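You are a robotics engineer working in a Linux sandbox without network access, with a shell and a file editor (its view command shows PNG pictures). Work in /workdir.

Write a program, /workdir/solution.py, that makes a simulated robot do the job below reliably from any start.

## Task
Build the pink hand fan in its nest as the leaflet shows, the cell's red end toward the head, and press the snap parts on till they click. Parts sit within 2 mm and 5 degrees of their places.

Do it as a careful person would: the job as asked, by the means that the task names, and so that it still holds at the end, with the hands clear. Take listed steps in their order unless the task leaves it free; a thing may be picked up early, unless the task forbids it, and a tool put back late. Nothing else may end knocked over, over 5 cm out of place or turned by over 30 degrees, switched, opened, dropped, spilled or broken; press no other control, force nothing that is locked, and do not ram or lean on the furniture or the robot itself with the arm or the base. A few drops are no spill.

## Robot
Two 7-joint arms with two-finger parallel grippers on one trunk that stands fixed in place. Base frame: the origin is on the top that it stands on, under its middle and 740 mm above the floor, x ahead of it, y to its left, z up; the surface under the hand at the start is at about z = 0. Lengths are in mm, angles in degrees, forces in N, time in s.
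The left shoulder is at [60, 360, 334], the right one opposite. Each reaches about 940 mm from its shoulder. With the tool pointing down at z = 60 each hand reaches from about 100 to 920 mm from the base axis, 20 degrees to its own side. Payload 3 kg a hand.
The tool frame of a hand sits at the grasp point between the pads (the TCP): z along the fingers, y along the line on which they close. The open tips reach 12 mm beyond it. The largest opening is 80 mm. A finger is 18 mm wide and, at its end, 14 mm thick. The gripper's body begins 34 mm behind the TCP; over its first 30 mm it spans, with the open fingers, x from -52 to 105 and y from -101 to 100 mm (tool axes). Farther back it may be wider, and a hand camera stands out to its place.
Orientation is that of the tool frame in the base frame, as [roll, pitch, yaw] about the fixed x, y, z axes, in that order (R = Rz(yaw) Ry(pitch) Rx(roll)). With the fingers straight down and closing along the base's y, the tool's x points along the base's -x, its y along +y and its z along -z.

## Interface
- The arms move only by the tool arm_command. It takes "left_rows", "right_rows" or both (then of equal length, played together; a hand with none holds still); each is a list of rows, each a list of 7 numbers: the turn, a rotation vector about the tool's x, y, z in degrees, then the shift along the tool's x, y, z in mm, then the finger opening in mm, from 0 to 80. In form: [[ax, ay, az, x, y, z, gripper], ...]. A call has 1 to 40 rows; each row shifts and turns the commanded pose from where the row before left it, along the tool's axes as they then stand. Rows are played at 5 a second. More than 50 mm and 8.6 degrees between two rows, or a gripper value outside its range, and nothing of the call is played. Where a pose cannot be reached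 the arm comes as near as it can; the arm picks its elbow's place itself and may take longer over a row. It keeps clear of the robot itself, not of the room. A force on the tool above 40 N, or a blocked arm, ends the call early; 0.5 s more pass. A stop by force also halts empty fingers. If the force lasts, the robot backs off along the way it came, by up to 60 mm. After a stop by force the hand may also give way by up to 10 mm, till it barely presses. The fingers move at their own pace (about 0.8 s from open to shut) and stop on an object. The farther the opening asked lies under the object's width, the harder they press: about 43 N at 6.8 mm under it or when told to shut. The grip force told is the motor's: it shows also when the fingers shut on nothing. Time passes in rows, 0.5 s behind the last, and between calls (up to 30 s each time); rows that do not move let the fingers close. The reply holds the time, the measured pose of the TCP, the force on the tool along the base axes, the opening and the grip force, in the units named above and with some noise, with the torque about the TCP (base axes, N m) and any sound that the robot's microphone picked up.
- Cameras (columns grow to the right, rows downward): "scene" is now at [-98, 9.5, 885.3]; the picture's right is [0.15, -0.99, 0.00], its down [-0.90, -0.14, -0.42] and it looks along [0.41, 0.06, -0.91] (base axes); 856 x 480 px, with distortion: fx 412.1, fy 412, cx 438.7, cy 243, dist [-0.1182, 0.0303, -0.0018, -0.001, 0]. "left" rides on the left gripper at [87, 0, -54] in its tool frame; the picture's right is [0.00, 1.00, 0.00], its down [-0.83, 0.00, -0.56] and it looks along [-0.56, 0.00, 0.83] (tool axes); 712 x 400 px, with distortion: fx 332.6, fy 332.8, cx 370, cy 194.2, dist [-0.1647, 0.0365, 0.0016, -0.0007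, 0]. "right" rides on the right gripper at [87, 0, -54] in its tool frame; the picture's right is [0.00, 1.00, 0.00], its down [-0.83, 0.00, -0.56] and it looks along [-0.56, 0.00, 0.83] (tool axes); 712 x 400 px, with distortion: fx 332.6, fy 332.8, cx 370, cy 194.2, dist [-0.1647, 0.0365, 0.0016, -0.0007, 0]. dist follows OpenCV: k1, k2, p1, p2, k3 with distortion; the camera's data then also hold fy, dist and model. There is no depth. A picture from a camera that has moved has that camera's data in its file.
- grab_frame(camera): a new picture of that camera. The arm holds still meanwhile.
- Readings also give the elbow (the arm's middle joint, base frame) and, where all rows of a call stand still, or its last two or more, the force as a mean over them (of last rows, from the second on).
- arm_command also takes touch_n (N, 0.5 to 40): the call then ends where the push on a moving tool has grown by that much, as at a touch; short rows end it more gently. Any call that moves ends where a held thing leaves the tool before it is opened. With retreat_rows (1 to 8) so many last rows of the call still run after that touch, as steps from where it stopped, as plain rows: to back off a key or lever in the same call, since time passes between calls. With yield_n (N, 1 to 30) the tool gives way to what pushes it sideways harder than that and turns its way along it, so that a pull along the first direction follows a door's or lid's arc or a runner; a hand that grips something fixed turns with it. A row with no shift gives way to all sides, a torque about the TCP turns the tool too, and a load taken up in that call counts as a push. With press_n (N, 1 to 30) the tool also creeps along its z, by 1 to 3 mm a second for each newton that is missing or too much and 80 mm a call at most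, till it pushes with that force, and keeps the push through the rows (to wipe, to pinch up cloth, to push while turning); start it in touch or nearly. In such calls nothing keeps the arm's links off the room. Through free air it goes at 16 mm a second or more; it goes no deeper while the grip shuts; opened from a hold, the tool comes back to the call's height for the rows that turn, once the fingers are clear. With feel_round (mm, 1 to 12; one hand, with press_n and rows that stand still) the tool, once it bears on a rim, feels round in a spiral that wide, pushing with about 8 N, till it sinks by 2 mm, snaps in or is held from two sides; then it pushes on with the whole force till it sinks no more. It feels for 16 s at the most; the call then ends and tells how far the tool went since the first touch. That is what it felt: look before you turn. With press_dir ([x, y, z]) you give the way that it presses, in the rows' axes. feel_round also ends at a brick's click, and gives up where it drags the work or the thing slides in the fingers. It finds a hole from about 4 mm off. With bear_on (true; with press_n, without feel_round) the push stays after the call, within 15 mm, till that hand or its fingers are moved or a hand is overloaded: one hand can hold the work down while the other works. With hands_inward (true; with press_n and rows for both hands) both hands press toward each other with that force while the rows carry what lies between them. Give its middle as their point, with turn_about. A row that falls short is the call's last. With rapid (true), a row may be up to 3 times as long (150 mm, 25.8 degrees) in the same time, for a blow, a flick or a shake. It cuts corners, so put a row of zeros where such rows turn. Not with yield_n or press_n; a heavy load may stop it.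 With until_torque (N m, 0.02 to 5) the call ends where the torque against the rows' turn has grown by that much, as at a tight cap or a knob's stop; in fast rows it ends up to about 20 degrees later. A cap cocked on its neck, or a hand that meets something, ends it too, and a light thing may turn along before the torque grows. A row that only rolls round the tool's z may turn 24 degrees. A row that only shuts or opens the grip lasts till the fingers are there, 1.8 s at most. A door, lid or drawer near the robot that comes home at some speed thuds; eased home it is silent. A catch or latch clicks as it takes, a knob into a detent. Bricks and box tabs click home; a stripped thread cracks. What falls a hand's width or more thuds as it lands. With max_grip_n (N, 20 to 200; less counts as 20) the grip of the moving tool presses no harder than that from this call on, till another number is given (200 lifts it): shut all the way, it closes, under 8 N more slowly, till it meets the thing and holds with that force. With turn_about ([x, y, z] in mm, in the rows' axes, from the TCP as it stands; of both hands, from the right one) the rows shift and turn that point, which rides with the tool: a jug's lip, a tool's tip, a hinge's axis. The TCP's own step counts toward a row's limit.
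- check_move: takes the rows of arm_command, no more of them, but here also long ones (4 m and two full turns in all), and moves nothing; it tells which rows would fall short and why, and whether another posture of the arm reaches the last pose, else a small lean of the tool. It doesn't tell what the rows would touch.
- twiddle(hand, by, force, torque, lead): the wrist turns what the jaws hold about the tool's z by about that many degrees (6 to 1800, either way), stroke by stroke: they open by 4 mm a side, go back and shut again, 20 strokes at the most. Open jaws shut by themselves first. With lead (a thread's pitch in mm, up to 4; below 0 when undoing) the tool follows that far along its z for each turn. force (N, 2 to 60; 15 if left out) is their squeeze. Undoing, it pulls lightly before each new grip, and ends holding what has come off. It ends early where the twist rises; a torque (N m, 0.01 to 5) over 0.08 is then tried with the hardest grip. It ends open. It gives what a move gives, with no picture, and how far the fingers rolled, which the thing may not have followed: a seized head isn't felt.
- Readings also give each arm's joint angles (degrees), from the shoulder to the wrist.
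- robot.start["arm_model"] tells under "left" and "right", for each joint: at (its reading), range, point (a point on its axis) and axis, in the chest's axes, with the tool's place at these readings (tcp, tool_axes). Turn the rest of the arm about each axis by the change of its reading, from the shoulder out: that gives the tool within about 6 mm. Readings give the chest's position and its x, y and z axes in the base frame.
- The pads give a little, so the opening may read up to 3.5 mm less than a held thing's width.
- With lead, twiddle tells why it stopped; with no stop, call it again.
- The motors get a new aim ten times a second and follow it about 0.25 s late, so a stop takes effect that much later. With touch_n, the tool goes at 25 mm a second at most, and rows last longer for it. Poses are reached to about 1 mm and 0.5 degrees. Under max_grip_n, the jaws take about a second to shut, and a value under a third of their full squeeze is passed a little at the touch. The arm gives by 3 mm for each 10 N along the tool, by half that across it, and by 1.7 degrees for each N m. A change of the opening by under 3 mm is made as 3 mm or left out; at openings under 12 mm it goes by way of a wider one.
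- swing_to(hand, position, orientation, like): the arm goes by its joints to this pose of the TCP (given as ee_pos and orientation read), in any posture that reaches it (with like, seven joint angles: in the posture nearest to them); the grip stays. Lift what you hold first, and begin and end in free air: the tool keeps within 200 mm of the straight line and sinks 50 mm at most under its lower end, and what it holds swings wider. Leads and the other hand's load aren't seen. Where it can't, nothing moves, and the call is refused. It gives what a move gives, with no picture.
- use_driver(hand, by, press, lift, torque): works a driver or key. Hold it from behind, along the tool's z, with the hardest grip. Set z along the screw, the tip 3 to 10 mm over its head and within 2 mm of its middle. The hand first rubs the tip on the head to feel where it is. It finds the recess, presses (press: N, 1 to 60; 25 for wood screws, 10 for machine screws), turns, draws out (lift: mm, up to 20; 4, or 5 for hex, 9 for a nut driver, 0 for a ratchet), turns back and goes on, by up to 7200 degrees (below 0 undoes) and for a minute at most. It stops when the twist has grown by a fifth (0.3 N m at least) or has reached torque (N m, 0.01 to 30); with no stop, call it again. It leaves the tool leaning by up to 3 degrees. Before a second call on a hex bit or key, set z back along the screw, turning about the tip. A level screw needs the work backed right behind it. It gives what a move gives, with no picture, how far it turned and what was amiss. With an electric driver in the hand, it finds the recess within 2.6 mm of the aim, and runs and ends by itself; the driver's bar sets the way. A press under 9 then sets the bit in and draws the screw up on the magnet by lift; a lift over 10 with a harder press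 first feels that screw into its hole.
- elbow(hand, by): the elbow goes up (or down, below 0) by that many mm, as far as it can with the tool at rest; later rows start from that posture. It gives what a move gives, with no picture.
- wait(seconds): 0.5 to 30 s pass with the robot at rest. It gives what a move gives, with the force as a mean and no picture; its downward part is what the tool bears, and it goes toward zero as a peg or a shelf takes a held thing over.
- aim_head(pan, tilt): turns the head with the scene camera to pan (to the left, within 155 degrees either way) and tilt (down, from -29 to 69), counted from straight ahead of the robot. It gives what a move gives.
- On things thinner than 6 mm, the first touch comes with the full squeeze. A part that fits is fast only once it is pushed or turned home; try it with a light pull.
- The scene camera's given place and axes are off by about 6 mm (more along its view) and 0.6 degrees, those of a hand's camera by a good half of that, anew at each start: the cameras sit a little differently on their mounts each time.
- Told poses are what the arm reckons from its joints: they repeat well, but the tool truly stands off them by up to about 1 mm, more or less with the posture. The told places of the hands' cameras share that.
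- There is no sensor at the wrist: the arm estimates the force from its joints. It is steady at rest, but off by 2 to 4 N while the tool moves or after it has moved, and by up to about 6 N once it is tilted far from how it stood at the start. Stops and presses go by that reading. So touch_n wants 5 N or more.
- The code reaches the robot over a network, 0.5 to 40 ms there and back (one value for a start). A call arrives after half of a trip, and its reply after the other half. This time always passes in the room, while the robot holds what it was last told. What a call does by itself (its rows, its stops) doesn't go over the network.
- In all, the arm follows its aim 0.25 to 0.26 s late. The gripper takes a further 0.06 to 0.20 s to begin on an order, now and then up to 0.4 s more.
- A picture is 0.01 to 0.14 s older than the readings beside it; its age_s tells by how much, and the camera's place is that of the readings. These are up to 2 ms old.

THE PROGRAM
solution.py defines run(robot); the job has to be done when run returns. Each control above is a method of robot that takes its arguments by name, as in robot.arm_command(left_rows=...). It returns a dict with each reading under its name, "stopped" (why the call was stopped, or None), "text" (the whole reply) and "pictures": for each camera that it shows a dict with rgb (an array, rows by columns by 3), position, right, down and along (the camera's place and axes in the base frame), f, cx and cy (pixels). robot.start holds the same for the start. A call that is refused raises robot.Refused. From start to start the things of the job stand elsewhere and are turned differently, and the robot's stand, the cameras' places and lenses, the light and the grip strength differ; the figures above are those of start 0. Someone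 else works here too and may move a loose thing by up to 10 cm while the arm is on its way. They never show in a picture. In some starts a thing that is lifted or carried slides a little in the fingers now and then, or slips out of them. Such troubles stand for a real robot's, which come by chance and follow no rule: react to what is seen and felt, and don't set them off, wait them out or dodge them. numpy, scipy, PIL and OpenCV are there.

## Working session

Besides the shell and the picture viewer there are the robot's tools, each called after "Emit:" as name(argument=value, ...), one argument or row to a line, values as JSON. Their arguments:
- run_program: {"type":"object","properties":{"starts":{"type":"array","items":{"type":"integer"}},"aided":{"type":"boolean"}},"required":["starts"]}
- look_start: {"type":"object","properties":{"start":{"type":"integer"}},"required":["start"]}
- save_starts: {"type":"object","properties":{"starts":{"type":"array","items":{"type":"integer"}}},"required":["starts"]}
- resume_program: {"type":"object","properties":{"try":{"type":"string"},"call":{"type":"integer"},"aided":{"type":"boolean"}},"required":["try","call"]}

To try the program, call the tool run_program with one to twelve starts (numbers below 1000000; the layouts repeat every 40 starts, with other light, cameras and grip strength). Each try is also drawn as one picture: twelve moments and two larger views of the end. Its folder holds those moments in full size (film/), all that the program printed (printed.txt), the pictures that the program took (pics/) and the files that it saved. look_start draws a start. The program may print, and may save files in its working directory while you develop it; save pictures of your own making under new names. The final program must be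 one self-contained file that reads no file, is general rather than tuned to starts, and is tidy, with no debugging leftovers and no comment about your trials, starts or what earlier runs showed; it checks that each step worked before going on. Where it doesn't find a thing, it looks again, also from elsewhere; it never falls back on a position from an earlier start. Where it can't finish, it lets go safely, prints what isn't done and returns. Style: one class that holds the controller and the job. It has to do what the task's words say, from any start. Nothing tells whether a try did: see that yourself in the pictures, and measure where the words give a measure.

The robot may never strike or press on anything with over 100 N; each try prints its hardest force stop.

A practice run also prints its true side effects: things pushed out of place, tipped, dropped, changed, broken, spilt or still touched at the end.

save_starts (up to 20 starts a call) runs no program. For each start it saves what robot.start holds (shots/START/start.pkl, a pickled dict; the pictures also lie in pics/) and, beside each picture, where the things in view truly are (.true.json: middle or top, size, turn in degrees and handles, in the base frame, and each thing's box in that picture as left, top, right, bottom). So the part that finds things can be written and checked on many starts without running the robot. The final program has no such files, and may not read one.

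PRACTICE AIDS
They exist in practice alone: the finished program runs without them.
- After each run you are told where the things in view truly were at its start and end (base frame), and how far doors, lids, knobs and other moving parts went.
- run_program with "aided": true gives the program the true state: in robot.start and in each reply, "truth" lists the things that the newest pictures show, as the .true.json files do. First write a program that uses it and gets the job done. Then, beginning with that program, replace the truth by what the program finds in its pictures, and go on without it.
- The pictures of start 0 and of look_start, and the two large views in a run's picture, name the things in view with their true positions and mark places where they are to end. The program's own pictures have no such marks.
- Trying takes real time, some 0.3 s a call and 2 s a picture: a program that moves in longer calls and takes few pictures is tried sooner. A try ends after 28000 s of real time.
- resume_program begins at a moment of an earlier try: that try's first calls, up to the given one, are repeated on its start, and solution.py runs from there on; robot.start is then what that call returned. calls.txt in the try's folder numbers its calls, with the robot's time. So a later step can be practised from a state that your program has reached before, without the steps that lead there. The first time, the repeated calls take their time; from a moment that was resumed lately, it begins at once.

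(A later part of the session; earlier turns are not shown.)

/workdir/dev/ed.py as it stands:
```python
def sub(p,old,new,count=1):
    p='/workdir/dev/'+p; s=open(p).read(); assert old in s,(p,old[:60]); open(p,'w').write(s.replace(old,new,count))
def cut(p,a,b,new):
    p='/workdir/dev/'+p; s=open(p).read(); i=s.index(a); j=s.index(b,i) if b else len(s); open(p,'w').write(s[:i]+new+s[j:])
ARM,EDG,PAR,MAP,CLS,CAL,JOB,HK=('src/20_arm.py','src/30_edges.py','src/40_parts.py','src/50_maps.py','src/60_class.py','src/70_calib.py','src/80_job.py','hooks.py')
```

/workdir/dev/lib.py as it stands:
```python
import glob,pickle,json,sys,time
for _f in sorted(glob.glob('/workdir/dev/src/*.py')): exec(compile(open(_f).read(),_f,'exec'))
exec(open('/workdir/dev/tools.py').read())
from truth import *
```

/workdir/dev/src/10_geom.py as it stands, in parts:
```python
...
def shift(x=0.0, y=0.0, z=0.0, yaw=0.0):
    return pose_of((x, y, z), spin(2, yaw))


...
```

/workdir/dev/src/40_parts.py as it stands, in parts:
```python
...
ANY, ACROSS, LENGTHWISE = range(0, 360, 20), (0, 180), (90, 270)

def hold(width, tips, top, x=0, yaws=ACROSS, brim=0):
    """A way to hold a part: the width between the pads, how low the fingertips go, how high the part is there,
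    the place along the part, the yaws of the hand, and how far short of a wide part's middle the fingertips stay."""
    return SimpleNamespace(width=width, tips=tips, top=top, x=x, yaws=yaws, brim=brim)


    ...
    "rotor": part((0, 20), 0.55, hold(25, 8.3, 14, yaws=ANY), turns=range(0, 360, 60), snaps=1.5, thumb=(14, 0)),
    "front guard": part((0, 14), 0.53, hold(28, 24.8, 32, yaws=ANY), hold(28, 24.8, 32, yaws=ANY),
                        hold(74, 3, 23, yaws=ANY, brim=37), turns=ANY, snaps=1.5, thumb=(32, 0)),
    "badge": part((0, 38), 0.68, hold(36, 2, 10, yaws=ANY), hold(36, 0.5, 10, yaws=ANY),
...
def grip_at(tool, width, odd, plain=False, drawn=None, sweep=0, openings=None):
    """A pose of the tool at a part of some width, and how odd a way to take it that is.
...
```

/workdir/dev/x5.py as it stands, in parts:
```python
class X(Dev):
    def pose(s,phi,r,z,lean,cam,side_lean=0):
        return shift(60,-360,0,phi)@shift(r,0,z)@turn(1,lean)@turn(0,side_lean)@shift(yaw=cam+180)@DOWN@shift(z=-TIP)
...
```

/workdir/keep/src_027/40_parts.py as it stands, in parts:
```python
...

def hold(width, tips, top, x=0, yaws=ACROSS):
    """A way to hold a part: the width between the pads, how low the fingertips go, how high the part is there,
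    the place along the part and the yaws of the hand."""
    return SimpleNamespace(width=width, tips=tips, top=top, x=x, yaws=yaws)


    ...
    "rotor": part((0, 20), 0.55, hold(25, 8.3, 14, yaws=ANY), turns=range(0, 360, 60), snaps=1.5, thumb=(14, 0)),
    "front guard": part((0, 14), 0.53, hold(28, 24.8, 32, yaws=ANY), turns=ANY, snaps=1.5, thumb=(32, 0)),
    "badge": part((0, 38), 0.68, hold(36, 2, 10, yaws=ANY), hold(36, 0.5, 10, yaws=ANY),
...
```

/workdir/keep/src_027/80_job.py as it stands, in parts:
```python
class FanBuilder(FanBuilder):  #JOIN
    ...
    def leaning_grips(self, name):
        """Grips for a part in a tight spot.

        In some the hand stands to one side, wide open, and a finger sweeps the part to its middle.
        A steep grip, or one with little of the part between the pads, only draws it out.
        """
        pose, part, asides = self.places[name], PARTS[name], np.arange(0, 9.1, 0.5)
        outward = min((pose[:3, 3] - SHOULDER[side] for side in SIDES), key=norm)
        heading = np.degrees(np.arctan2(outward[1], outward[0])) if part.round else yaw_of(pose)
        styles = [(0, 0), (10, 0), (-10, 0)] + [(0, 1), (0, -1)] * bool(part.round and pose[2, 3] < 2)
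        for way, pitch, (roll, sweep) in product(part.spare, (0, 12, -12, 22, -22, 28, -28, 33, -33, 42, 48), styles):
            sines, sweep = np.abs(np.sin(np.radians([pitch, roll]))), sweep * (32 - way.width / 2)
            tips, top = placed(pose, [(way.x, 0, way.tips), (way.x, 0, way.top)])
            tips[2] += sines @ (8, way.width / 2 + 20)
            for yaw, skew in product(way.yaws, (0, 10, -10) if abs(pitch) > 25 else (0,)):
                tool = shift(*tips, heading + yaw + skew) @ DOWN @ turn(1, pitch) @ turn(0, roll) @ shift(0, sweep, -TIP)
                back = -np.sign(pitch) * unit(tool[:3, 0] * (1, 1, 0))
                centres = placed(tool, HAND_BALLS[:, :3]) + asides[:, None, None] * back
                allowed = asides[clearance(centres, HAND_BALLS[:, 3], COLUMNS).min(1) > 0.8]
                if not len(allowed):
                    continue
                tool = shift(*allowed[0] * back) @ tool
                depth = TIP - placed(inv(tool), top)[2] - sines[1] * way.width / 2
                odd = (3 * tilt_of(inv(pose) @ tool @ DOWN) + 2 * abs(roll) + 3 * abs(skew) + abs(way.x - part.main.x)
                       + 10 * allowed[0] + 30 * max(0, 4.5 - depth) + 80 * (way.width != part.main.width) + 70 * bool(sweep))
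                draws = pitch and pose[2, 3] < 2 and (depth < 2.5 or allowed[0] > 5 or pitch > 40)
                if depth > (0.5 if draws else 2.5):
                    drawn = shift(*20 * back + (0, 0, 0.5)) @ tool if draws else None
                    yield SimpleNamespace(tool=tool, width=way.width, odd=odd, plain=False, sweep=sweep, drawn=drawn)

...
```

```bash
cd /workdir; cat dev/src/80_job*
```

```text
class FanBuilder(FanBuilder):  #JOIN
    # ------------------------------------------------------------ taking and setting down

    def seat_plan(self, side, name, in_hand):
        """The easiest way for an arm to hold a part over its seat: cost, posture and the part's yaw there."""
        bodies, in_tool, options = self.obstacles(name), np.r_[HAND_BALLS, finger_balls(PARTS[name].main.width)], []
        for yaw in PARTS[name].turns:
            goal = self.nest @ self.fan @ PARTS[name].seat @ shift(yaw=yaw) @ inv(in_hand)
            posture, cost = self.posture_for(side, [shift(z=HOVER) @ goal, goal], bodies, in_tool)
            options.append((cost + 0.3 * abs(wrapped(yaw_of(goal @ DOWN) - yaw_of(self.nest))), posture, yaw))
        return min(options, key=lambda option: option[0])

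    def plain_grips(self, name):
        """Grips square to a part, from which it can go straight to its seat."""
        main = PARTS[name].main
        for yaw in main.yaws:
            tool = self.places[name] @ main_grip(name, yaw)
            if clearance(placed(tool, HAND_BALLS[:, :3]), HAND_BALLS[:, 3], COLUMNS).min() > 2:
                yield grip_at(tool, main.width, 0, plain=True)

    def leaning_grips(self, name):
        """Grips for a part in a tight spot. A steep one, or one with little between the pads, only draws it out."""
        pose, part, asides = self.places[name], PARTS[name], np.arange(0, 9.1, 0.5)
        heading = bearing(outward(pose[:3, 3])) if part.round else yaw_of(pose)
        for way, pitch, roll in product(part.spare, (0, 12, -12, 22, -22, 28, -28, 33, -33, 42, 48), (0, 10, -10)):
            sines = np.abs(np.sin(np.radians([pitch, roll])))
            tips, top = placed(pose, [(way.x, 0, way.tips), (way.x, 0, way.top)])
            tips[2] += sines @ (8, way.width / 2 + 20)
            for yaw, skew in product(way.yaws, (0, 10, -10) if abs(pitch) > 25 else (0,)):
                tool = shift(*tips, heading + yaw + skew) @ DOWN @ turn(1, pitch) @ turn(0, roll) @ shift(z=-TIP)
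                back = -np.sign(pitch) * unit(tool[:3, 0] * (1, 1, 0))
                centres = placed(tool, HAND_BALLS[:, :3]) + (way.brim + asides[:, None, None]) * back
                allowed = asides[clearance(centres, HAND_BALLS[:, 3], COLUMNS).min(1) > 0.8]
                if not len(allowed) or (way.brim and (abs(pitch) < 20 or roll or allowed[0])):
                    continue
                tool = shift(*allowed[0] * back) @ tool
                depth = TIP - placed(inv(tool), top)[2] - sines[1] * way.width / 2
                odd = (3 * tilt_of(inv(pose) @ tool @ DOWN) + 2 * abs(roll) + 3 * abs(skew) + abs(way.x - part.main.x)
                       + 10 * allowed[0] + 30 * max(0, 4.5 - depth) + 80 * (way.width != part.main.width))
                draws = way.brim or (pitch and pose[2, 3] < 2 and (depth < 2.5 or allowed[0] > 5 or pitch > 40))
                tool = shift(*way.brim * back) @ tool
                if depth > (0.5 if draws else 2.5):
                    yield grip_at(tool, way.width, odd + 3 * way.brim,
                                  drawn=shift(*20 * back + (0, 0, 0.5)) @ tool if draws else None)

    def sweeps(self, name):
        """Ways for one finger of the wide-open hand to sweep a small round part away from an arm's base."""
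        pose, way, away = self.places[name], PARTS[name].spare[0], outward(self.places[name][:3, 3])
        if not PARTS[name].round or way.tips > 2 or pose[2, 3] > 2 or norm(away) > 140:
            return
        for yaw, pitch, hand, height in product(range(0, 360, 5), (-33, -28, 42, 48), (1, -1), (4, 5, 6)):
            sweep, along = hand * (36.5 - way.width / 2), np.sign(pitch) * 9 - (height - 0.7) / np.sin(np.radians(pitch))
            tool = shift(*pose[:2, 3], height, bearing(away) + yaw) @ DOWN @ turn(1, pitch) @ shift(along, sweep, -TIP)
            gain = hand * tool[:3, 1] @ unit(away)
            if gain > 0.3 and clearance(placed(tool, HAND_BALLS[:, :3]), HAND_BALLS[:, 3], COLUMNS).min() > 0.8:
                yield grip_at(tool, way.width, 160 + 20 * height - 100 * gain, sweep=sweep, openings=[79])

    def clear_grips(self, name, grips):
        """Those of some grips that keep clear of other things, each with the fingers' opening, easiest first."""
        point, clear = self.places[name][None, :3, 3], []
        others = [body for body in self.obstacles(name) if clearance(point, 300.0, [body])[0] < 0]
        for grip, opening in ((grip, opening) for grip in grips for opening in grip.openings):
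            hand = np.concatenate([HAND_BALLS, *map(finger_balls, {opening, min(opening, grip.width + 15)})])
            poses = [grip.tool, grip.tool @ shift(z=-20)] + [grip.drawn] * (grip.drawn is not None)
            path = np.array([placed(pose, hand[:, :3]) for pose in poses])
            gap = np.minimum(self.gaps(path, hand[:, 3], others), path[..., 2] - hand[:, 3] + 10 * (hand[:, 2] > -20))
            gap = (gap - 2 * (hand[:, 2] < -20)).min()
            if gap > 1:
                hover = grip.tool @ shift(z=-HOVER)
                blind = self.is_hidden(placed(grip.tool, (0, -grip.sweep, 0)), hover)
                cost = grip.odd + 10 * max(0, 8 - gap) + 2 * (grip.openings[0] - opening) + 100 * blind
                clear.append(SimpleNamespace(**vars(grip), opening=opening, hover=hover, hand=hand, blind=blind, cost=cost))
        return sorted(clear, key=lambda grip: grip.cost)

    def is_barred(self, side, tool):
        """Whether a grip like this one has failed before."""
        return any(side == other and norm(tool - bad) < 6 and tilt_of(inv(bad) @ tool) < 4
                   and abs(yaw_of(inv(bad) @ tool)) < 10 for other, bad in self.barred)

    def choose_grip(self, name, for_seat, leaning=True):
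        """The best clear and reachable way to take a part, or None."""
        pose, part, onward, options = self.places[name], PARTS[name], {}, []
        upright = tilt_of(pose) < 3 and pose[2, 3] < 2
        for grips in (self.plain_grips(name), chain(self.leaning_grips(name), self.sweeps(name)) if leaning else ()):
            for grip in self.clear_grips(name, grips):
                least = min(onward.values(), default=0) if grip.plain else 400
                if options and grip.cost + least * for_seat > min(option.cost for option in options):
                    break
                for side in (side for side in self.nest_for if not self.is_barred(side, grip.tool)):
                    posture, effort = self.posture_for(side, [grip.hover, grip.tool], self.obstacles(), grip.hand)
                    if posture is None:
                        continue
                    option = SimpleNamespace(**vars(grip), side=side, posture=posture)
                    option.part = shift(*grip.sweep * grip.tool[:3, 1]) @ pose
                    if part.round and name not in TURNS:
                        option.part = option.part @ shift(yaw=yaw_of(inv(pose) @ grip.tool @ DOWN))
                    direct = for_seat and upright and grip.plain and not grip.blind
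                    way = side, direct, part.round or (inv(grip.tool) @ pose)[0, 0] > 0
                    if way not in onward:
                        onward[way] = min(400, self.seat_plan(side, name, inv(grip.tool) @ option.part)[0]) if direct else 400
                    stretch = max(0, norm((grip.tool[:3, 3] - SHOULDER[side])[:2]) - 620)
                    option.direct = onward[way] < 400
                    option.cost += effort + 0.5 * stretch + onward[way] * for_seat
                    options.append(option)
            if options and min(option.cost for option in options) < 250 + 400 * for_seat:
                break
        return min(options, key=lambda option: option.cost, default=None)

    def hover_over(self, name, for_seat):
        """Finds a part, measures it from close by and returns the grip over which a hand then stands, or None."""
        view, sure, blocked = None, False, 0
        for _ in range(14):
            if name not in self.places and not self.search(name):
                return None
            grip = self.choose_grip(name, for_seat)
            there = grip is not None and view is not None and self.stands_over(grip)
            if grip is None or (not sure and (there or grip.blind)):
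                blocked += grip is None
                view = self.look_down_on(self.places[name][:3, 3], (200, 280)) if blocked < 4 else None
                if view is None and grip is None:
                    return None
            else:
                self.set_fingers(grip.side, grip.opening)
                if there and self.can_glide(grip.side, grip.tool):
                    grip.view = view
                    return grip
                if there or not (self.take_turn(grip.side) and self.travel(grip.side, grip.posture)):
                    self.barred.append((grip.side, grip.tool))
                    continue
                if grip.blind:
                    continue
                view = self.snap(grip.side)
            sure = view is not None and self.examine(view, name)
        return None

    def stands_over(self, grip):
        way = inv(self.tool(grip.side)) @ grip.hover
        return (norm(way[:3, 3]) < 15 and norm(turn_vector(way)) < 20
                and np.abs(self.joints(grip.side) - grip.posture).max() < 30)

    def note_loose(self):
        """Enters the part that leaves the hand as lying below it."""
        pose = self.tool(self.held.side) @ self.held.pose
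        self.places[self.held.name] = shift(*pose[:2, 3], 0, yaw_of(pose))
        self.held = None

    def note_slip(self):
        self.slipped.add(self.held.name)
        self.note_loose()

    def holds(self):
        """Whether the fingers still stand at the held part's width."""
        if self.held and abs(self.state[self.held.side + "_grip_width"] - self.held.width + 1) > 4:
            self.note_slip()
        return self.held is not None

    def reach(self, grip):
        """Feels its way down to a grip and tells whether the hand got there."""
        if all(self.glide(grip.side, grip.tool @ shift(z=-rise), 5, touch_n=8) for rise in (32, 6)):
            self.glide(grip.side, grip.tool, 2, touch_n=8)
        return norm(self.tool(grip.side)[:3, 3] - grip.tool[:3, 3]) < 3

    def pinch(self, name, grip):
        """Shuts the fingers on a part and tells whether it is between them."""
        self.set_fingers(grip.side, 0)
        in_hand = inv(self.tool(grip.side)) @ grip.part
        in_hand[1, 3] -= placed(in_hand, placed(inv(grip.part) @ grip.tool, (0, 0, TIP)))[1]
        self.held = SimpleNamespace(side=grip.side, name=name, pose=in_hand, width=grip.width)
        return self.holds()

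    def take(self, name, grip):
        """Grips and lifts a part, or only shifts it where the grip is meant for that. Tells whether it is in the hand."""
        side = grip.side
        if not (self.reach(grip) and (grip.sweep or self.pinch(name, grip))):
            self.set_fingers(side, grip.opening)
            self.barred.append((side, grip.tool))
        elif grip.sweep:
            openings = np.arange(grip.width + 4, grip.opening, 4.0)[::-1]
            self.call("arm_command", **{side + "_rows": [[0] * 6 + [opening] for opening in openings.tolist()]})
            self.set_fingers(side, grip.width + 15)
            self.places[name] = grip.part
        elif grip.drawn is not None:
            self.glide(side, grip.drawn, 3, touch_n=8)
            self.note_loose()
            self.set_fingers(side, grip.opening)
        else:
            del self.places[name]
            if grip.direct:
                self.measure_grip(grip, self.snap(side))
        for goal in (self.tool(side) @ shift(z=-30), grip.hover):
            self.glide(side, goal, 10)
        return self.holds()

    def measure_grip(self, grip, view):
        """Measures how a part sits in the fingers, from the views of it before and after they shut."""
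        held, tool = self.held, self.tool(grip.side)
        before, after, stood = inv(grip.view.pose) @ tool, inv(view.pose) @ tool, inv(tool) @ grip.part

        def poses_for(numbers):
            x, y, z, yaw, y_before, yaw_before = numbers
            return [before @ shift(x, y_before, z, yaw_before) @ stood, after @ shift(x, y, z, yaw) @ held.pose]

        turning = 0.6 if held.name in TURNS else 0.01
        numbers, share, _ = fit_edges([grip.view, view], MODELS[held.name], poses_for,
                                      [1.5, 0.3, 0.08, turning, 0.5, turning], (8, 5, 3, 2.5))
        if share > 0.55:
            held.pose = shift(*numbers[:4]) @ held.pose
        held.view, held.gripped = view, held.pose

    def follow_slide(self, view):
        """Finds how the held part has slid between the pads since it was gripped; False if that can't be told."""
        held, camera = self.held, inv(self.mount[self.held.side])
        model, best, scores = posed(camera @ held.gripped, MODELS[held.name]), np.zeros(3), []
        for reach, step in ((0, 1), ((9, 12, 0), 0.6), ((1.5, 1.5, 6), 0.75), ((0.5, 0.5, 1), 0.25)):
            tries = best + list(product(*(np.arange(-far, far + 0.01, step) for far in np.broadcast_to(reach, 3))))
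            slides = [shift(x, 0, z + TIP - 4) @ turn(1, pitch) @ shift(z=4 - TIP) for x, z, pitch in tries]
            merit = follow(held.view, view, model, camera @ slides @ inv(camera)) - np.abs(tries) @ (0.04, 0.004, 0.01)
            best, slide = tries[merit.argmax()], slides[merit.argmax()]
            scores.append(merit.max())
        slid = scores[-1] > scores[0] + 0.07
        held.pose = slide @ held.gripped if slid else held.gripped
        return scores[-1] > 0.3 and not (slid and (abs(best[0]) > 4 or abs(best[2]) > 3))

    def lower(self, side, goal, overshoot, shy=np.eye(4)):
        """Lowers the hand toward a pose and a little beyond until it touches; returns how far above the pose it is."""
        self.glide(side, shy @ shift(z=35) @ goal)
        for pose, step in ((shy @ shift(z=21), 4), (shift(z=17), 2), (shift(z=11), 3), (shift(z=-overshoot), 1.5)):
            if not self.glide(side, pose @ goal, step, touch_n=7):
                break
        return self.tool(side)[2, 3] - goal[2, 3]

    def let_go(self, side, slack=9):
        """Opens the fingers a little and draws the hand up."""
        self.set_fingers(side, self.state[side + "_grip_width"] + slack)
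        self.held = None
        self.glide(side, shift(z=HOVER) @ self.tool(side), 12)

    def is_handy(self, name, places):
        """Whether, with the loose things at these places, a part can go straight to its seat when its turn comes."""
        now = self.built, self.places
        self.built, self.places = list(PARTS)[:list(PARTS).index(name)], places
        grip = self.choose_grip(name, True, leaning=False)
        self.built, self.places = now
        return grip is not None and grip.direct and grip.cost < 450

    def free_spots(self):
        """Postures and tool poses that stand the held part on the mat, first those from which it is handy."""
        side, name, main = self.held.side, self.held.name, PARTS[self.held.name].main
        bodies, in_tool = self.obstacles() + COLUMNS, self.tool_balls(side)
        spots = placed(self.nest, [(x, y, 0) for x in range(-300, 100, 25) for y in range(-500, 401, 25)])
        elsewhere = norm((spots - self.tool(side)[:3, 3])[:, :2], axis=1) > 75
        spots = spots[elsewhere & (self.gaps(spots + (0, 0, 5), 35.0, bodies) > 0)]
        awkward = {arm: 2 * np.maximum(np.abs(norm((spots - SHOULDER[arm])[:, :2], axis=1) - 480) - 140, 0) for arm in SIDES}
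        onward = [awkward[arm] + min(400, self.seat_plan(arm, name, inv(main_grip(name, yaw)))[0])
                  for arm in self.nest_for for yaw in main.yaws[:2]]
        cramped = np.maximum(240 - cdist(spots[:, :2], [(0, 0), *(SHOULDER[arm][:2] for arm in SIDES)]).min(1), 0)
        cost = 0.2 * norm(spots - self.tool(side)[:3, 3], axis=1) + np.min(onward, 0) + awkward[side] / 2 + 2 * cramped
        hand = np.r_[HAND_BALLS + (0, 0, 0, 8), finger_balls(main.width + 16) + (0, 0, 0, 14)]
        ground = balls(range(-180, 71, 10), range(-60, 61, 10), (3,), 10)
        around = np.r_[ground[clearance(ground[:, :3], 7.0, MODELS[name]) < 0],
                       np.c_[placed(main_grip(name, 0), hand[:, :3]), hand[:, 3]]]
        order, unhandy = np.argsort(cost), []
        for first in range(0, len(order), 8):
            options = []
            for i, yaw in product(order[first:first + 8], yaw_of(self.nest) + np.arange(0, 360, 45)):
                pose = shift(*spots[i], yaw) @ shift(-main.x)
                if self.gaps(placed(pose, around[:, :3]), around[:, 3], bodies).min() > 0:
                    goal = pose @ inv(self.held.pose)
                    posture, effort = self.posture_for(side, [shift(z=HOVER) @ goal, goal], bodies, in_tool)
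                    options += [(cost[i] + effort, pose, posture, goal)] * (posture is not None)
            for _, pose, posture, goal in sorted(options, key=lambda option: option[0])[:5]:
                if len(unhandy) < 40 and self.is_handy(name, {**self.places, name: pose}):
                    yield posture, goal
                else:
                    unhandy.append((posture, goal))
        yield from unhandy

    def put_aside(self):
        """Stands the held part on a free spot of the mat; False if it is lost on the way."""
        side, name = self.held.side, self.held.name
        for posture, goal in islice(self.free_spots(), 12):
            arrived = self.travel(side, posture)
            if not self.holds():
                return False
            if arrived and self.can_glide(side, goal):
                self.lower(side, goal, 8)
                kept = self.holds()
                if kept:
                    self.note_loose()
                self.let_go(side, 14)
                return kept
        raise RuntimeError(f"there is no room to set the {name} down")

    # ------------------------------------------------------------ fitting the parts

    def fit_fan(self, view):
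        """The pose of the back shell, which has some play in the nest, or of its place there, as a hand's view shows it."""
        fan = [body for name in self.built for body in posed(PARTS[name].seat, MODELS[name])]
        covers, nest = [solid(body.corners) for body in fan], self.nest_for[view.camera]
        fit = fit_pose([view], NEST + posed(self.fan, covers), nest, [1.2, 1.2, 0.6, 0.02, 0.02, 0.2], (8, 5, 3, 2.5))
        nest = fit.pose if fit.share > 0.6 and fit.count > 40 else nest
        if fan:
            shell = len(MODELS["back shell"])
            blocks = posed(shift(z=-PLATE), [solid(body.corners) for body in NEST])
            fit = fit_pose([view], blocks + fan[:shell] + covers[shell:], nest @ shift(z=PLATE),
                           [0.5, 0.8, 0.02, 0.01, 0.01, 0.4], (4, 2.5, 2.5))
            self.fan = inv(nest) @ fit.pose if fit.share > 0.6 else shift(z=PLATE)
        return nest @ self.fan

    def press(self, side, limit, lowest, rest):
        """Pushes down, harder by steps, until it clicks, the push reaches a limit or the tool sinks to a height."""
        for _ in range(16):
            self.call("arm_command", **{side + "_rows": [[0, 0, 0, 0, 0, 1.2, self.opening[side]]]})
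            if self.clicked or self.force(side)[2] - rest > limit or self.tool(side)[2, 3] < lowest:
                break
        slack = max(0.0, self.force(side)[2] - rest) / 3.2
        self.call("arm_command", **{side + "_rows": [[0, 0, 0, 0, 0, -slack, self.opening[side]]]})

    def seat(self, yaw, feel):
        """Measures the held part and its seat from above and lowers the one into the other.

        Returns the tool's pose for the seated part, or None with the hand raised again.
        """
        side, name, part = self.held.side, self.held.name, PARTS[self.held.name]
        above, view = self.tool(side), self.snap(side)
        if not self.holds() or not self.follow_slide(view):
            return None
        view.covers = view.covers + posed(inv(self.mount[side]) @ self.held.pose, MODELS[name])
        fan = self.fit_fan(view)
        goal = fan @ part.seat @ shift(yaw=yaw) @ inv(self.held.pose)
        if not self.can_glide(side, goal):
            return None
        height = self.lower(side, goal, 3, shift(*-part.shy * fan[:3, 0]))
        if feel and part.snaps + 2 < height < part.snaps + 10 and self.holds():
            self.call("arm_command", **{side + "_rows": [[0] * 7] * 3}, press_n=8, feel_round=3)
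            height = self.tool(side)[2, 3] - goal[2, 3]
        if height < part.snaps + 2 and self.holds():
            return goal
        self.glide(side, shift(z=20) @ self.tool(side), 5)
        self.glide(side, above, 10)
        return None

    def insert(self):
        """Brings the held part to its seat, presses it home and lets go of it. Tells whether that worked."""
        side, name, part = self.held.side, self.held.name, PARTS[self.held.name]
        _, posture, yaw = self.seat_plan(side, name, self.held.pose)
        if posture is None or not self.travel(side, posture):
            return False
        self.clicked, rest, goal = False, self.force(side)[2], None
        for feel in (False, False, True):
            if goal is None and self.holds():
                goal = self.seat(yaw, feel)
        if goal is None:
            return False
        seated = goal @ self.held.pose
        self.press(side, 28 if part.snaps else 15, goal[2, 3] - 1.5, rest)
        self.let_go(side)
        if part.snaps and not self.clicked:
            top = pose_of(placed(seated, (0, 0, part.thumb[0] + TIP)), goal[:3, :3])
            self.set_fingers(side, part.thumb[1])
            self.lower(side, top, 1)
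            self.press(side, 33, top[2, 3] - 3, rest)
            proud = self.tool(side)[2, 3] - top[2, 3]
            self.glide(side, shift(z=HOVER) @ goal, 12)
            if not self.clicked and abs(proud) > 1:
                self.places[name] = shift(z=max(proud, 0)) @ seated
                return False
        self.built.append(name)
        return True

    def move_aside(self, name, only_if_askew=False):
        """Moves a part to a free spot of the mat and tells whether it now lies there."""
        for _ in range(5):
            grip = self.hover_over(name, False)
            if grip is None:
                return False
            if only_if_askew and tilt_of(grip.part) < 3 and grip.part[2, 3] < 2:
                return True
            if self.take(name, grip) and self.put_aside():
                return True
        return False

    def clear_the_way(self):
        """Moves the parts aside that lie on the nest, on or against other things, or too near the fan to come."""
        for name, part in PARTS.items():
            if name not in self.places:
                continue
            corners = np.concatenate([body.corners for body in posed(self.places[name], MODELS[name])]) * (1, 1, 0)
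            gap = clearance(corners, 0.0, posed(self.nest @ shift(z=-5), NEST[:1])).min()
            if gap < 39 and name != "back shell" and not self.is_handy(name, {name: self.places[name]}):
                self.move_aside(name)
            elif part.rides or gap < -4:
                self.move_aside(name, only_if_askew=True)

    def culprits(self, name):
        """The loose parts that may be in the way of one that can't be reached, or lie on one that can't be found."""
        others = [other for other in PARTS if other in self.places and other != name]
        if name not in self.places:
            return [other for other in others if PARTS[other].rides]
        apart = {other: norm((self.places[other] - self.places[name])[:2, 3]) for other in others}
        return sorted((other for other in others if apart[other] < 150), key=apart.get)

    def install(self, name):
        """Takes a part and fits it, over again where something goes amiss."""
        moved = set()
        for _ in range(9):
            grip = self.hover_over(name, True)
            if grip is None:
                other = next((other for other in self.culprits(name) if other not in moved), None)
                if other is None:
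                    raise RuntimeError(f"the {name} " + ("can't be reached" if name in self.places else "was not found"))
                moved.add(other)
                self.move_aside(other)
            elif self.take(name, grip) and grip.direct and self.insert():
                return
            if self.holds():
                self.put_aside()
        raise RuntimeError(f"the {name} would not go into its place")

    def build(self):
        """Does the whole job, and says what is left where it can't."""
        try:
            self.get_bearings()
            for side in SIDES:
                self.rise(side)
            for side in SIDES:
                self.calibrate(side)
            self.survey()
            self.clear_the_way()
            for name in PARTS:
                self.install(name)
            print("The fan is built.")
        except (RuntimeError, self.robot.Refused) as trouble:
            print(f"Stopped: {trouble}. Not fitted: {', '.join(name for name in PARTS if name not in self.built)}.")
        if self.holds():
            self.set_down()
        for side in SIDES:
            self.park(side)

    def set_down(self):
        """Lets go of the held part on a free spot or, failing that, on whatever lies below the hand."""
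        try:
            self.put_aside()
        except (RuntimeError, self.robot.Refused):
            side = self.held.side
            self.glide(side, shift(z=-150) @ self.tool(side), 4, touch_n=7)
            self.let_go(side)


def run(robot):
    FanBuilder(robot).build()
```

```bash
cd /workdir/dev; cat > /tmp/e.py <<'EOF'
from ed import *
sub(PAR,'''def hold(width, tips, top, x=0, yaws=ACROSS, brim=0):
    """A way to hold a part: the width between the pads, how low the fingertips go, how high the part is there,
    the place along the part, the yaws of the hand, and how far short of a wide part's middle the fingertips stay."""
    return SimpleNamespace(width=width, tips=tips, top=top, x=x, yaws=yaws, brim=brim)''',
'''def hold(width, tips, top, x=0, yaws=ACROSS):
    """A way to hold a part: the width between the pads, how low the fingertips go, how high the part is there,
    the place along the part and the yaws of the hand."""
    return SimpleNamespace(width=width, tips=tips, top=top, x=x, yaws=yaws)''')
sub(PAR,'''hold(28, 24.8, 32, yaws=ANY), hold(28, 24.8, 32, yaws=ANY),
                        hold(74, 3, 23, yaws=ANY, brim=37), turns=ANY, snaps=1.5, thumb=(32, 0)),''',
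'''hold(28, 24.8, 32, yaws=ANY), turns=ANY, snaps=1.5, thumb=(32, 0)),''')
sub(JOB,'''(way.brim + asides[:, None, None]) * back''','''asides[:, None, None] * back''')
sub(JOB,'''if not len(allowed) or (way.brim and (abs(pitch) < 20 or roll or allowed[0])):''','''if not len(allowed):''')
sub(JOB,'''                draws = way.brim or (pitch and pose[2, 3] < 2 and (depth < 2.5 or allowed[0] > 5 or pitch > 40))
                tool = shift(*way.brim * back) @ tool
''','''                draws = pitch and pose[2, 3] < 2 and (depth < 2.5 or allowed[0] > 5 or pitch > 40)
''')
sub(JOB,'''yield grip_at(tool, way.width, odd + 3 * way.brim,
                                  drawn=''','''yield grip_at(tool, way.width, odd, drawn=''')
EOF
python /tmp/e.py 2>&1 || PYTHONPATH=. python /tmp/e.py; grep -n "brim" src/*; grep -n "min(80" src/*; cat mkresume.py; cat hooks.py
```

```text
Traceback (most recent call last):
  File "/tmp/e.py", line 1, in <module>
    from ed import *
ModuleNotFoundError: No module named 'ed'
src/40_parts.py:162:                           openings=openings or [min(80, width + slack) for slack in (15, 9)])
"""mkresume.py RUN TAG [K] [STOP_AFTER]: hook that restores the state at the K-th shot with that tag and goes on"""
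from lib import *
S=load(sys.argv[1]); k=int(sys.argv[3]) if len(sys.argv)>3 else 0; i=[i for i,v in enumerate(S) if v.tag==sys.argv[2]][k]; v=S[i]
last=sys.argv[4] if len(sys.argv)>4 else 'push button'
mount={c:[u for u in S[:i+1] if u.camera==c][-1].mount.tolist() for c in ('left','right','scene')}
log=open(glob.glob(f'/workdir/runs/{sys.argv[1]}*/log.txt')[0]).read()
import re
gains={m[1]:[float(x) for x in m[2].split()] for m in re.finditer(r'calib (\w+) .*\[([^\]]*)\] [\d.]+\n',log)}
open('resume.py','w').write(f'''
class Resumed(Dev):
    def get_bearings(s):
        s.mount={{c:np.array(m) for c,m in {mount}.items()}}; s.gains.update({{c:np.array(g) for c,g in {gains}.items()}})
        s.nest=np.array({v.nest.tolist()}); s.nest_for={{c:np.array(m) for c,m in { {c:m.tolist() for c,m in v.nest_for.items()} }.items()}}; s.fan=np.array({v.fan.tolist()}); s.built={v.built}
        s.opening={{c:float(min(80,round(s.state[c+'_grip_width']))) for c in SIDES}}
        s.places={{n:np.array(p) for n,p in { {n:p.tolist() for n,p in v.places.items()} }.items()}}
        s.room=[solid(np.array(c)) for c in {[b.corners.round(1).tolist() for b in v.room]}]; s.leaflet=np.array({v.leaflet.tolist()})
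        for c in SIDES: s.park(c)
        view=s.snap('scene'); s.find_nest(view,s.nest[:3,3],50)
    def rise(s,side): pass
    def calibrate(s,side): pass
    def clear_the_way(s): PREPARE(s)
    def install(s,n):
        if n not in s.built and list(PARTS).index(n)<=list(PARTS).index({last!r}): super().install(n)
def PREPARE(s): pass
def run(robot):
    start=dict(robot.start); pics={{}}
    for c in ('left','right','scene'):
        r=robot.grab_frame(camera=c); pics.update(r['pictures']); start.update(r)
    start['pictures']=pics
    class R:
        def __getattr__(s,k): return start if k=='start' else getattr(robot,k)
    x=Resumed(R()); t=time.time()
    try: x.build()
    finally: pickle.dump(x.shots,open('shots.pkl','wb')); print('real',round(time.time()-t),'cpu',round(time.process_time()))
''')
print(v.built,v.time,gains)
import pickle,time,traceback
np.set_printoptions(suppress=True,linewidth=200,precision=2)
def six(T): return np.r_[T[:3,3],turn_vector(T)]
TN={'fan back shell':'back shell','small fan motor':'motor','motor clamp ring':'clamp ring','six-bladed rotor':'rotor','front guard':'front guard','guard badge':'badge','rechargeable cell':'cell','switch board':'switch board','handle shell':'handle shell','push button':'push button','hand fan leaflet':'leaflet','cell rest':'cell rest'}
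import builtins
LOG=open('log.txt','w')
def print(*a,**k):
    builtins.print(*a,file=LOG,flush=True)
    if str(a[0]).startswith(('The fan','Stopped','real')): builtins.print(*a)
FOLLOW=[]; follow0=follow
def follow(*a):
    r=follow0(*a); FOLLOW.append(r.max()); return r
class Dev(FanBuilder):
    def __init__(s,robot):
        super().__init__(robot); s.shots=[]; s.truth={}; s.note(robot.start); s.tag=''; s.n=0; s.pressing=False; s.log=None
    def note(s,r):
        for t in r.get('truth') or []: s.truth[TN.get(t['name'],t['name'])]=t
    def call(s,c,**a):
        try: r=super().call(c,**a)
        except s.robot.Refused as e:
            print('  REFUSED',c,a.get('hand'),np.round(a.get('position',0)),np.round(s.joints(a['hand'])).astype(int).tolist() if 'hand' in a else '',np.round(a.get('like',0)).astype(int).tolist(),str(e)[:30]); raise
        s.note(r); s.n+=1
        if c=='swing_to' and (r['stopped'] or np.abs(s.joints(a['hand'])-a['like']).max()>8): print('  swing',a['hand'],np.round(a['position']),np.round(a['like']),np.round(s.joints(a['hand'])-a['like']),r['stopped'])
        if s.pressing and c=='arm_command': side=[k for k in SIDES if k+'_rows' in a][0]; s.plog.append('%.1f/%.0f'%((s.tool(side)-s.goal)[2,3],s.force(side)[2]))
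        if r.get('heard') and not s.pressing: print('  HEARD',r['heard'],s.n)
        if r.get('stopped') and 'as much as was asked' not in r['stopped']: print('  STOP',s.n,c,r['stopped'][:200])
        if 'feel_round' in a: print('  FEEL',r['stopped'])
        return r
    def snap(s,cam):
        v=super().snap(cam); d=dict(vars(v)); d['rgb']=np.clip(v.rgb,0,255).astype('u1'); d['tag']=s.tag; d['mount']=s.mount[cam]
        if cam in SIDES: d['tool']=s.tool(cam); d['w']=s.state[cam+'_grip_width']
        d.update(truth=dict(s.truth),nest=s.nest,fan=s.fan,built=list(s.built),places=dict(s.places),held=s.held and {k:v for k,v in vars(s.held).items() if k!='view'},time=s.state['time'],flat=np.packbits(s.flat),room=[solid(b.corners) for b in s.room],leaflet=s.leaflet,nest_for=dict(s.nest_for),joints={k:s.joints(k) for k in SIDES}); s.shots.append(d); return v
    def route(s,side,goal,refused):
        t=time.process_time(); p=super().route(side,goal,refused); t=time.process_time()-t
        if p is None or len(p)>2 or t>1: print('  route',side,np.round(tool_at(side,goal)[:3,3]),None if p is None else len(p),len(refused),round(t,1))
        return p
    def calibrate(s,side):
        s.tag='nest'; super().calibrate(side); print('calib',side,six(s.mount[side]),six(s.nest_for[side])[[0,1,5]] if side in s.nest_for else None,s.gains[side],s.state['time'])
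    def survey(s):
        s.tag='scene'; super().survey(); print('survey',s.n,' '.join(f'{n.split()[-1]}({p[0,3]:.0f},{p[1,3]:.0f})' for n,p in s.places.items()))
    def search(s,n):
        print(' search',n); r=super().search(n); print(' search ->',r); return r
    def install(s,n): print('=====',n,s.n,s.state['time']); super().install(n)
    def hover_over(s,n,f):
        s.tag='hover '+n; return super().hover_over(n,f)
    def choose_grip(s,n,f,leaning=True):
        t=time.process_time(); g=super().choose_grip(n,f,leaning)
        if not leaning: print(' handy?',n,np.round(s.places[n][:2,3]),round(yaw_of(s.places[n])),g and (g.side,round(g.cost),g.direct)); return g
        print(' grip',n,None if g is None else (g.side,round(g.cost),'direct' if g.direct else 'aside',g.opening,round(yaw_of(g.tool@DOWN)),round(tilt_of(g.tool@DOWN)),'drawn' if g.drawn is not None else '','blind' if g.blind else '',g.sweep or '',np.round(g.posture).astype(int).tolist()),round(time.process_time()-t,1)); return g
    def fit_part(s,v,n,g):
        f=super().fit_part(v,n,g); print(' fit',n,six(f.pose)[:3],round(yaw_of(f.pose)),'tilt',round(tilt_of(f.pose)),round(f.share,2),f.count); return f
    def examine(s,v,n):
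        r=super().examine(v,n)
        if not r: print(' unsure',n,n in s.places)
        return r
    def take(s,n,g):
        r=super().take(n,g); print(' take',r,s.n,s.state[g.side+'_grip_width'],s.state[g.side+'_finger_force']); return r
    def measure_grip(s,g,v):
        s.shots[-1]['tag']='gripped '+s.held.name; was=s.held.pose; super().measure_grip(g,v); print(' gripped',six(s.held.pose@inv(was))[[0,1,2,5]],s.rel())
    def rel(s):
        t=s.truth.get(s.held.name)
        return t and ('TRUE',placed(inv(s.tool(s.held.side)),t['centre']).round(1).tolist(),t['tilt'],round(wrapped(t['yaw']+90-yaw_of(s.tool(s.held.side)@DOWN),180)))
    def glide(s,side,goal,step=20.0,**o):
        r=super().glide(side,goal,step,**o)
        if s.log is not None: s.log.append((s.tool(side)-goal)[:3,3].round(1).tolist())
        return r
    def follow_slide(s,v):
        r=super().follow_slide(v); print(' slide',r,six(s.held.pose@inv(s.held.gripped))[[0,2,4]],np.round(FOLLOW[-4:],2),s.rel()); return r
    def fit_fan(s,v):
        p=super().fit_fan(v); print(' fan',six(inv(s.nest_for[v.camera])@p@inv(s.fan))[[0,1,2,5]],six(s.fan)[[0,1,5]]); return p
    def lower(s,side,goal,*o):
        s.log=[]; h=super().lower(side,goal,*o); s.goal=goal; print(' lower',round(h,1),s.log[-3:],s.force(side),s.n); s.log=None; return h
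    def press(s,side,limit,lowest,rest):
        n=s.n; s.plog=[]; s.pressing=True; super().press(side,limit,lowest,rest); s.pressing=False; print(' press',s.clicked,' '.join(s.plog),(s.tool(side)-s.goal)[:2,3])
    def insert(s):
        s.tag='over '+s.held.name; n=s.held.name; r=super().insert()
        t=s.truth.get(n); print(' insert',r,t and (t['centre'],t['foot_top_z'],t['yaw'],t['tilt'])); return r
    def move_aside(s,n,**k): print('--- move aside',n,k); return super().move_aside(n,**k)
    def put_aside(s):
        n=s.held.name; s.tag='aside '+n; r=super().put_aside(); print(' aside',n,r,six(s.places[n])[[0,1,5]] if n in s.places else None); return r
def run(robot):
    x=Dev(robot); t=time.time()
    try: x.build()
    finally: pickle.dump(x.shots,open('shots.pkl','wb')); print('real',round(time.time()-t),'cpu',round(time.process_time()))
```

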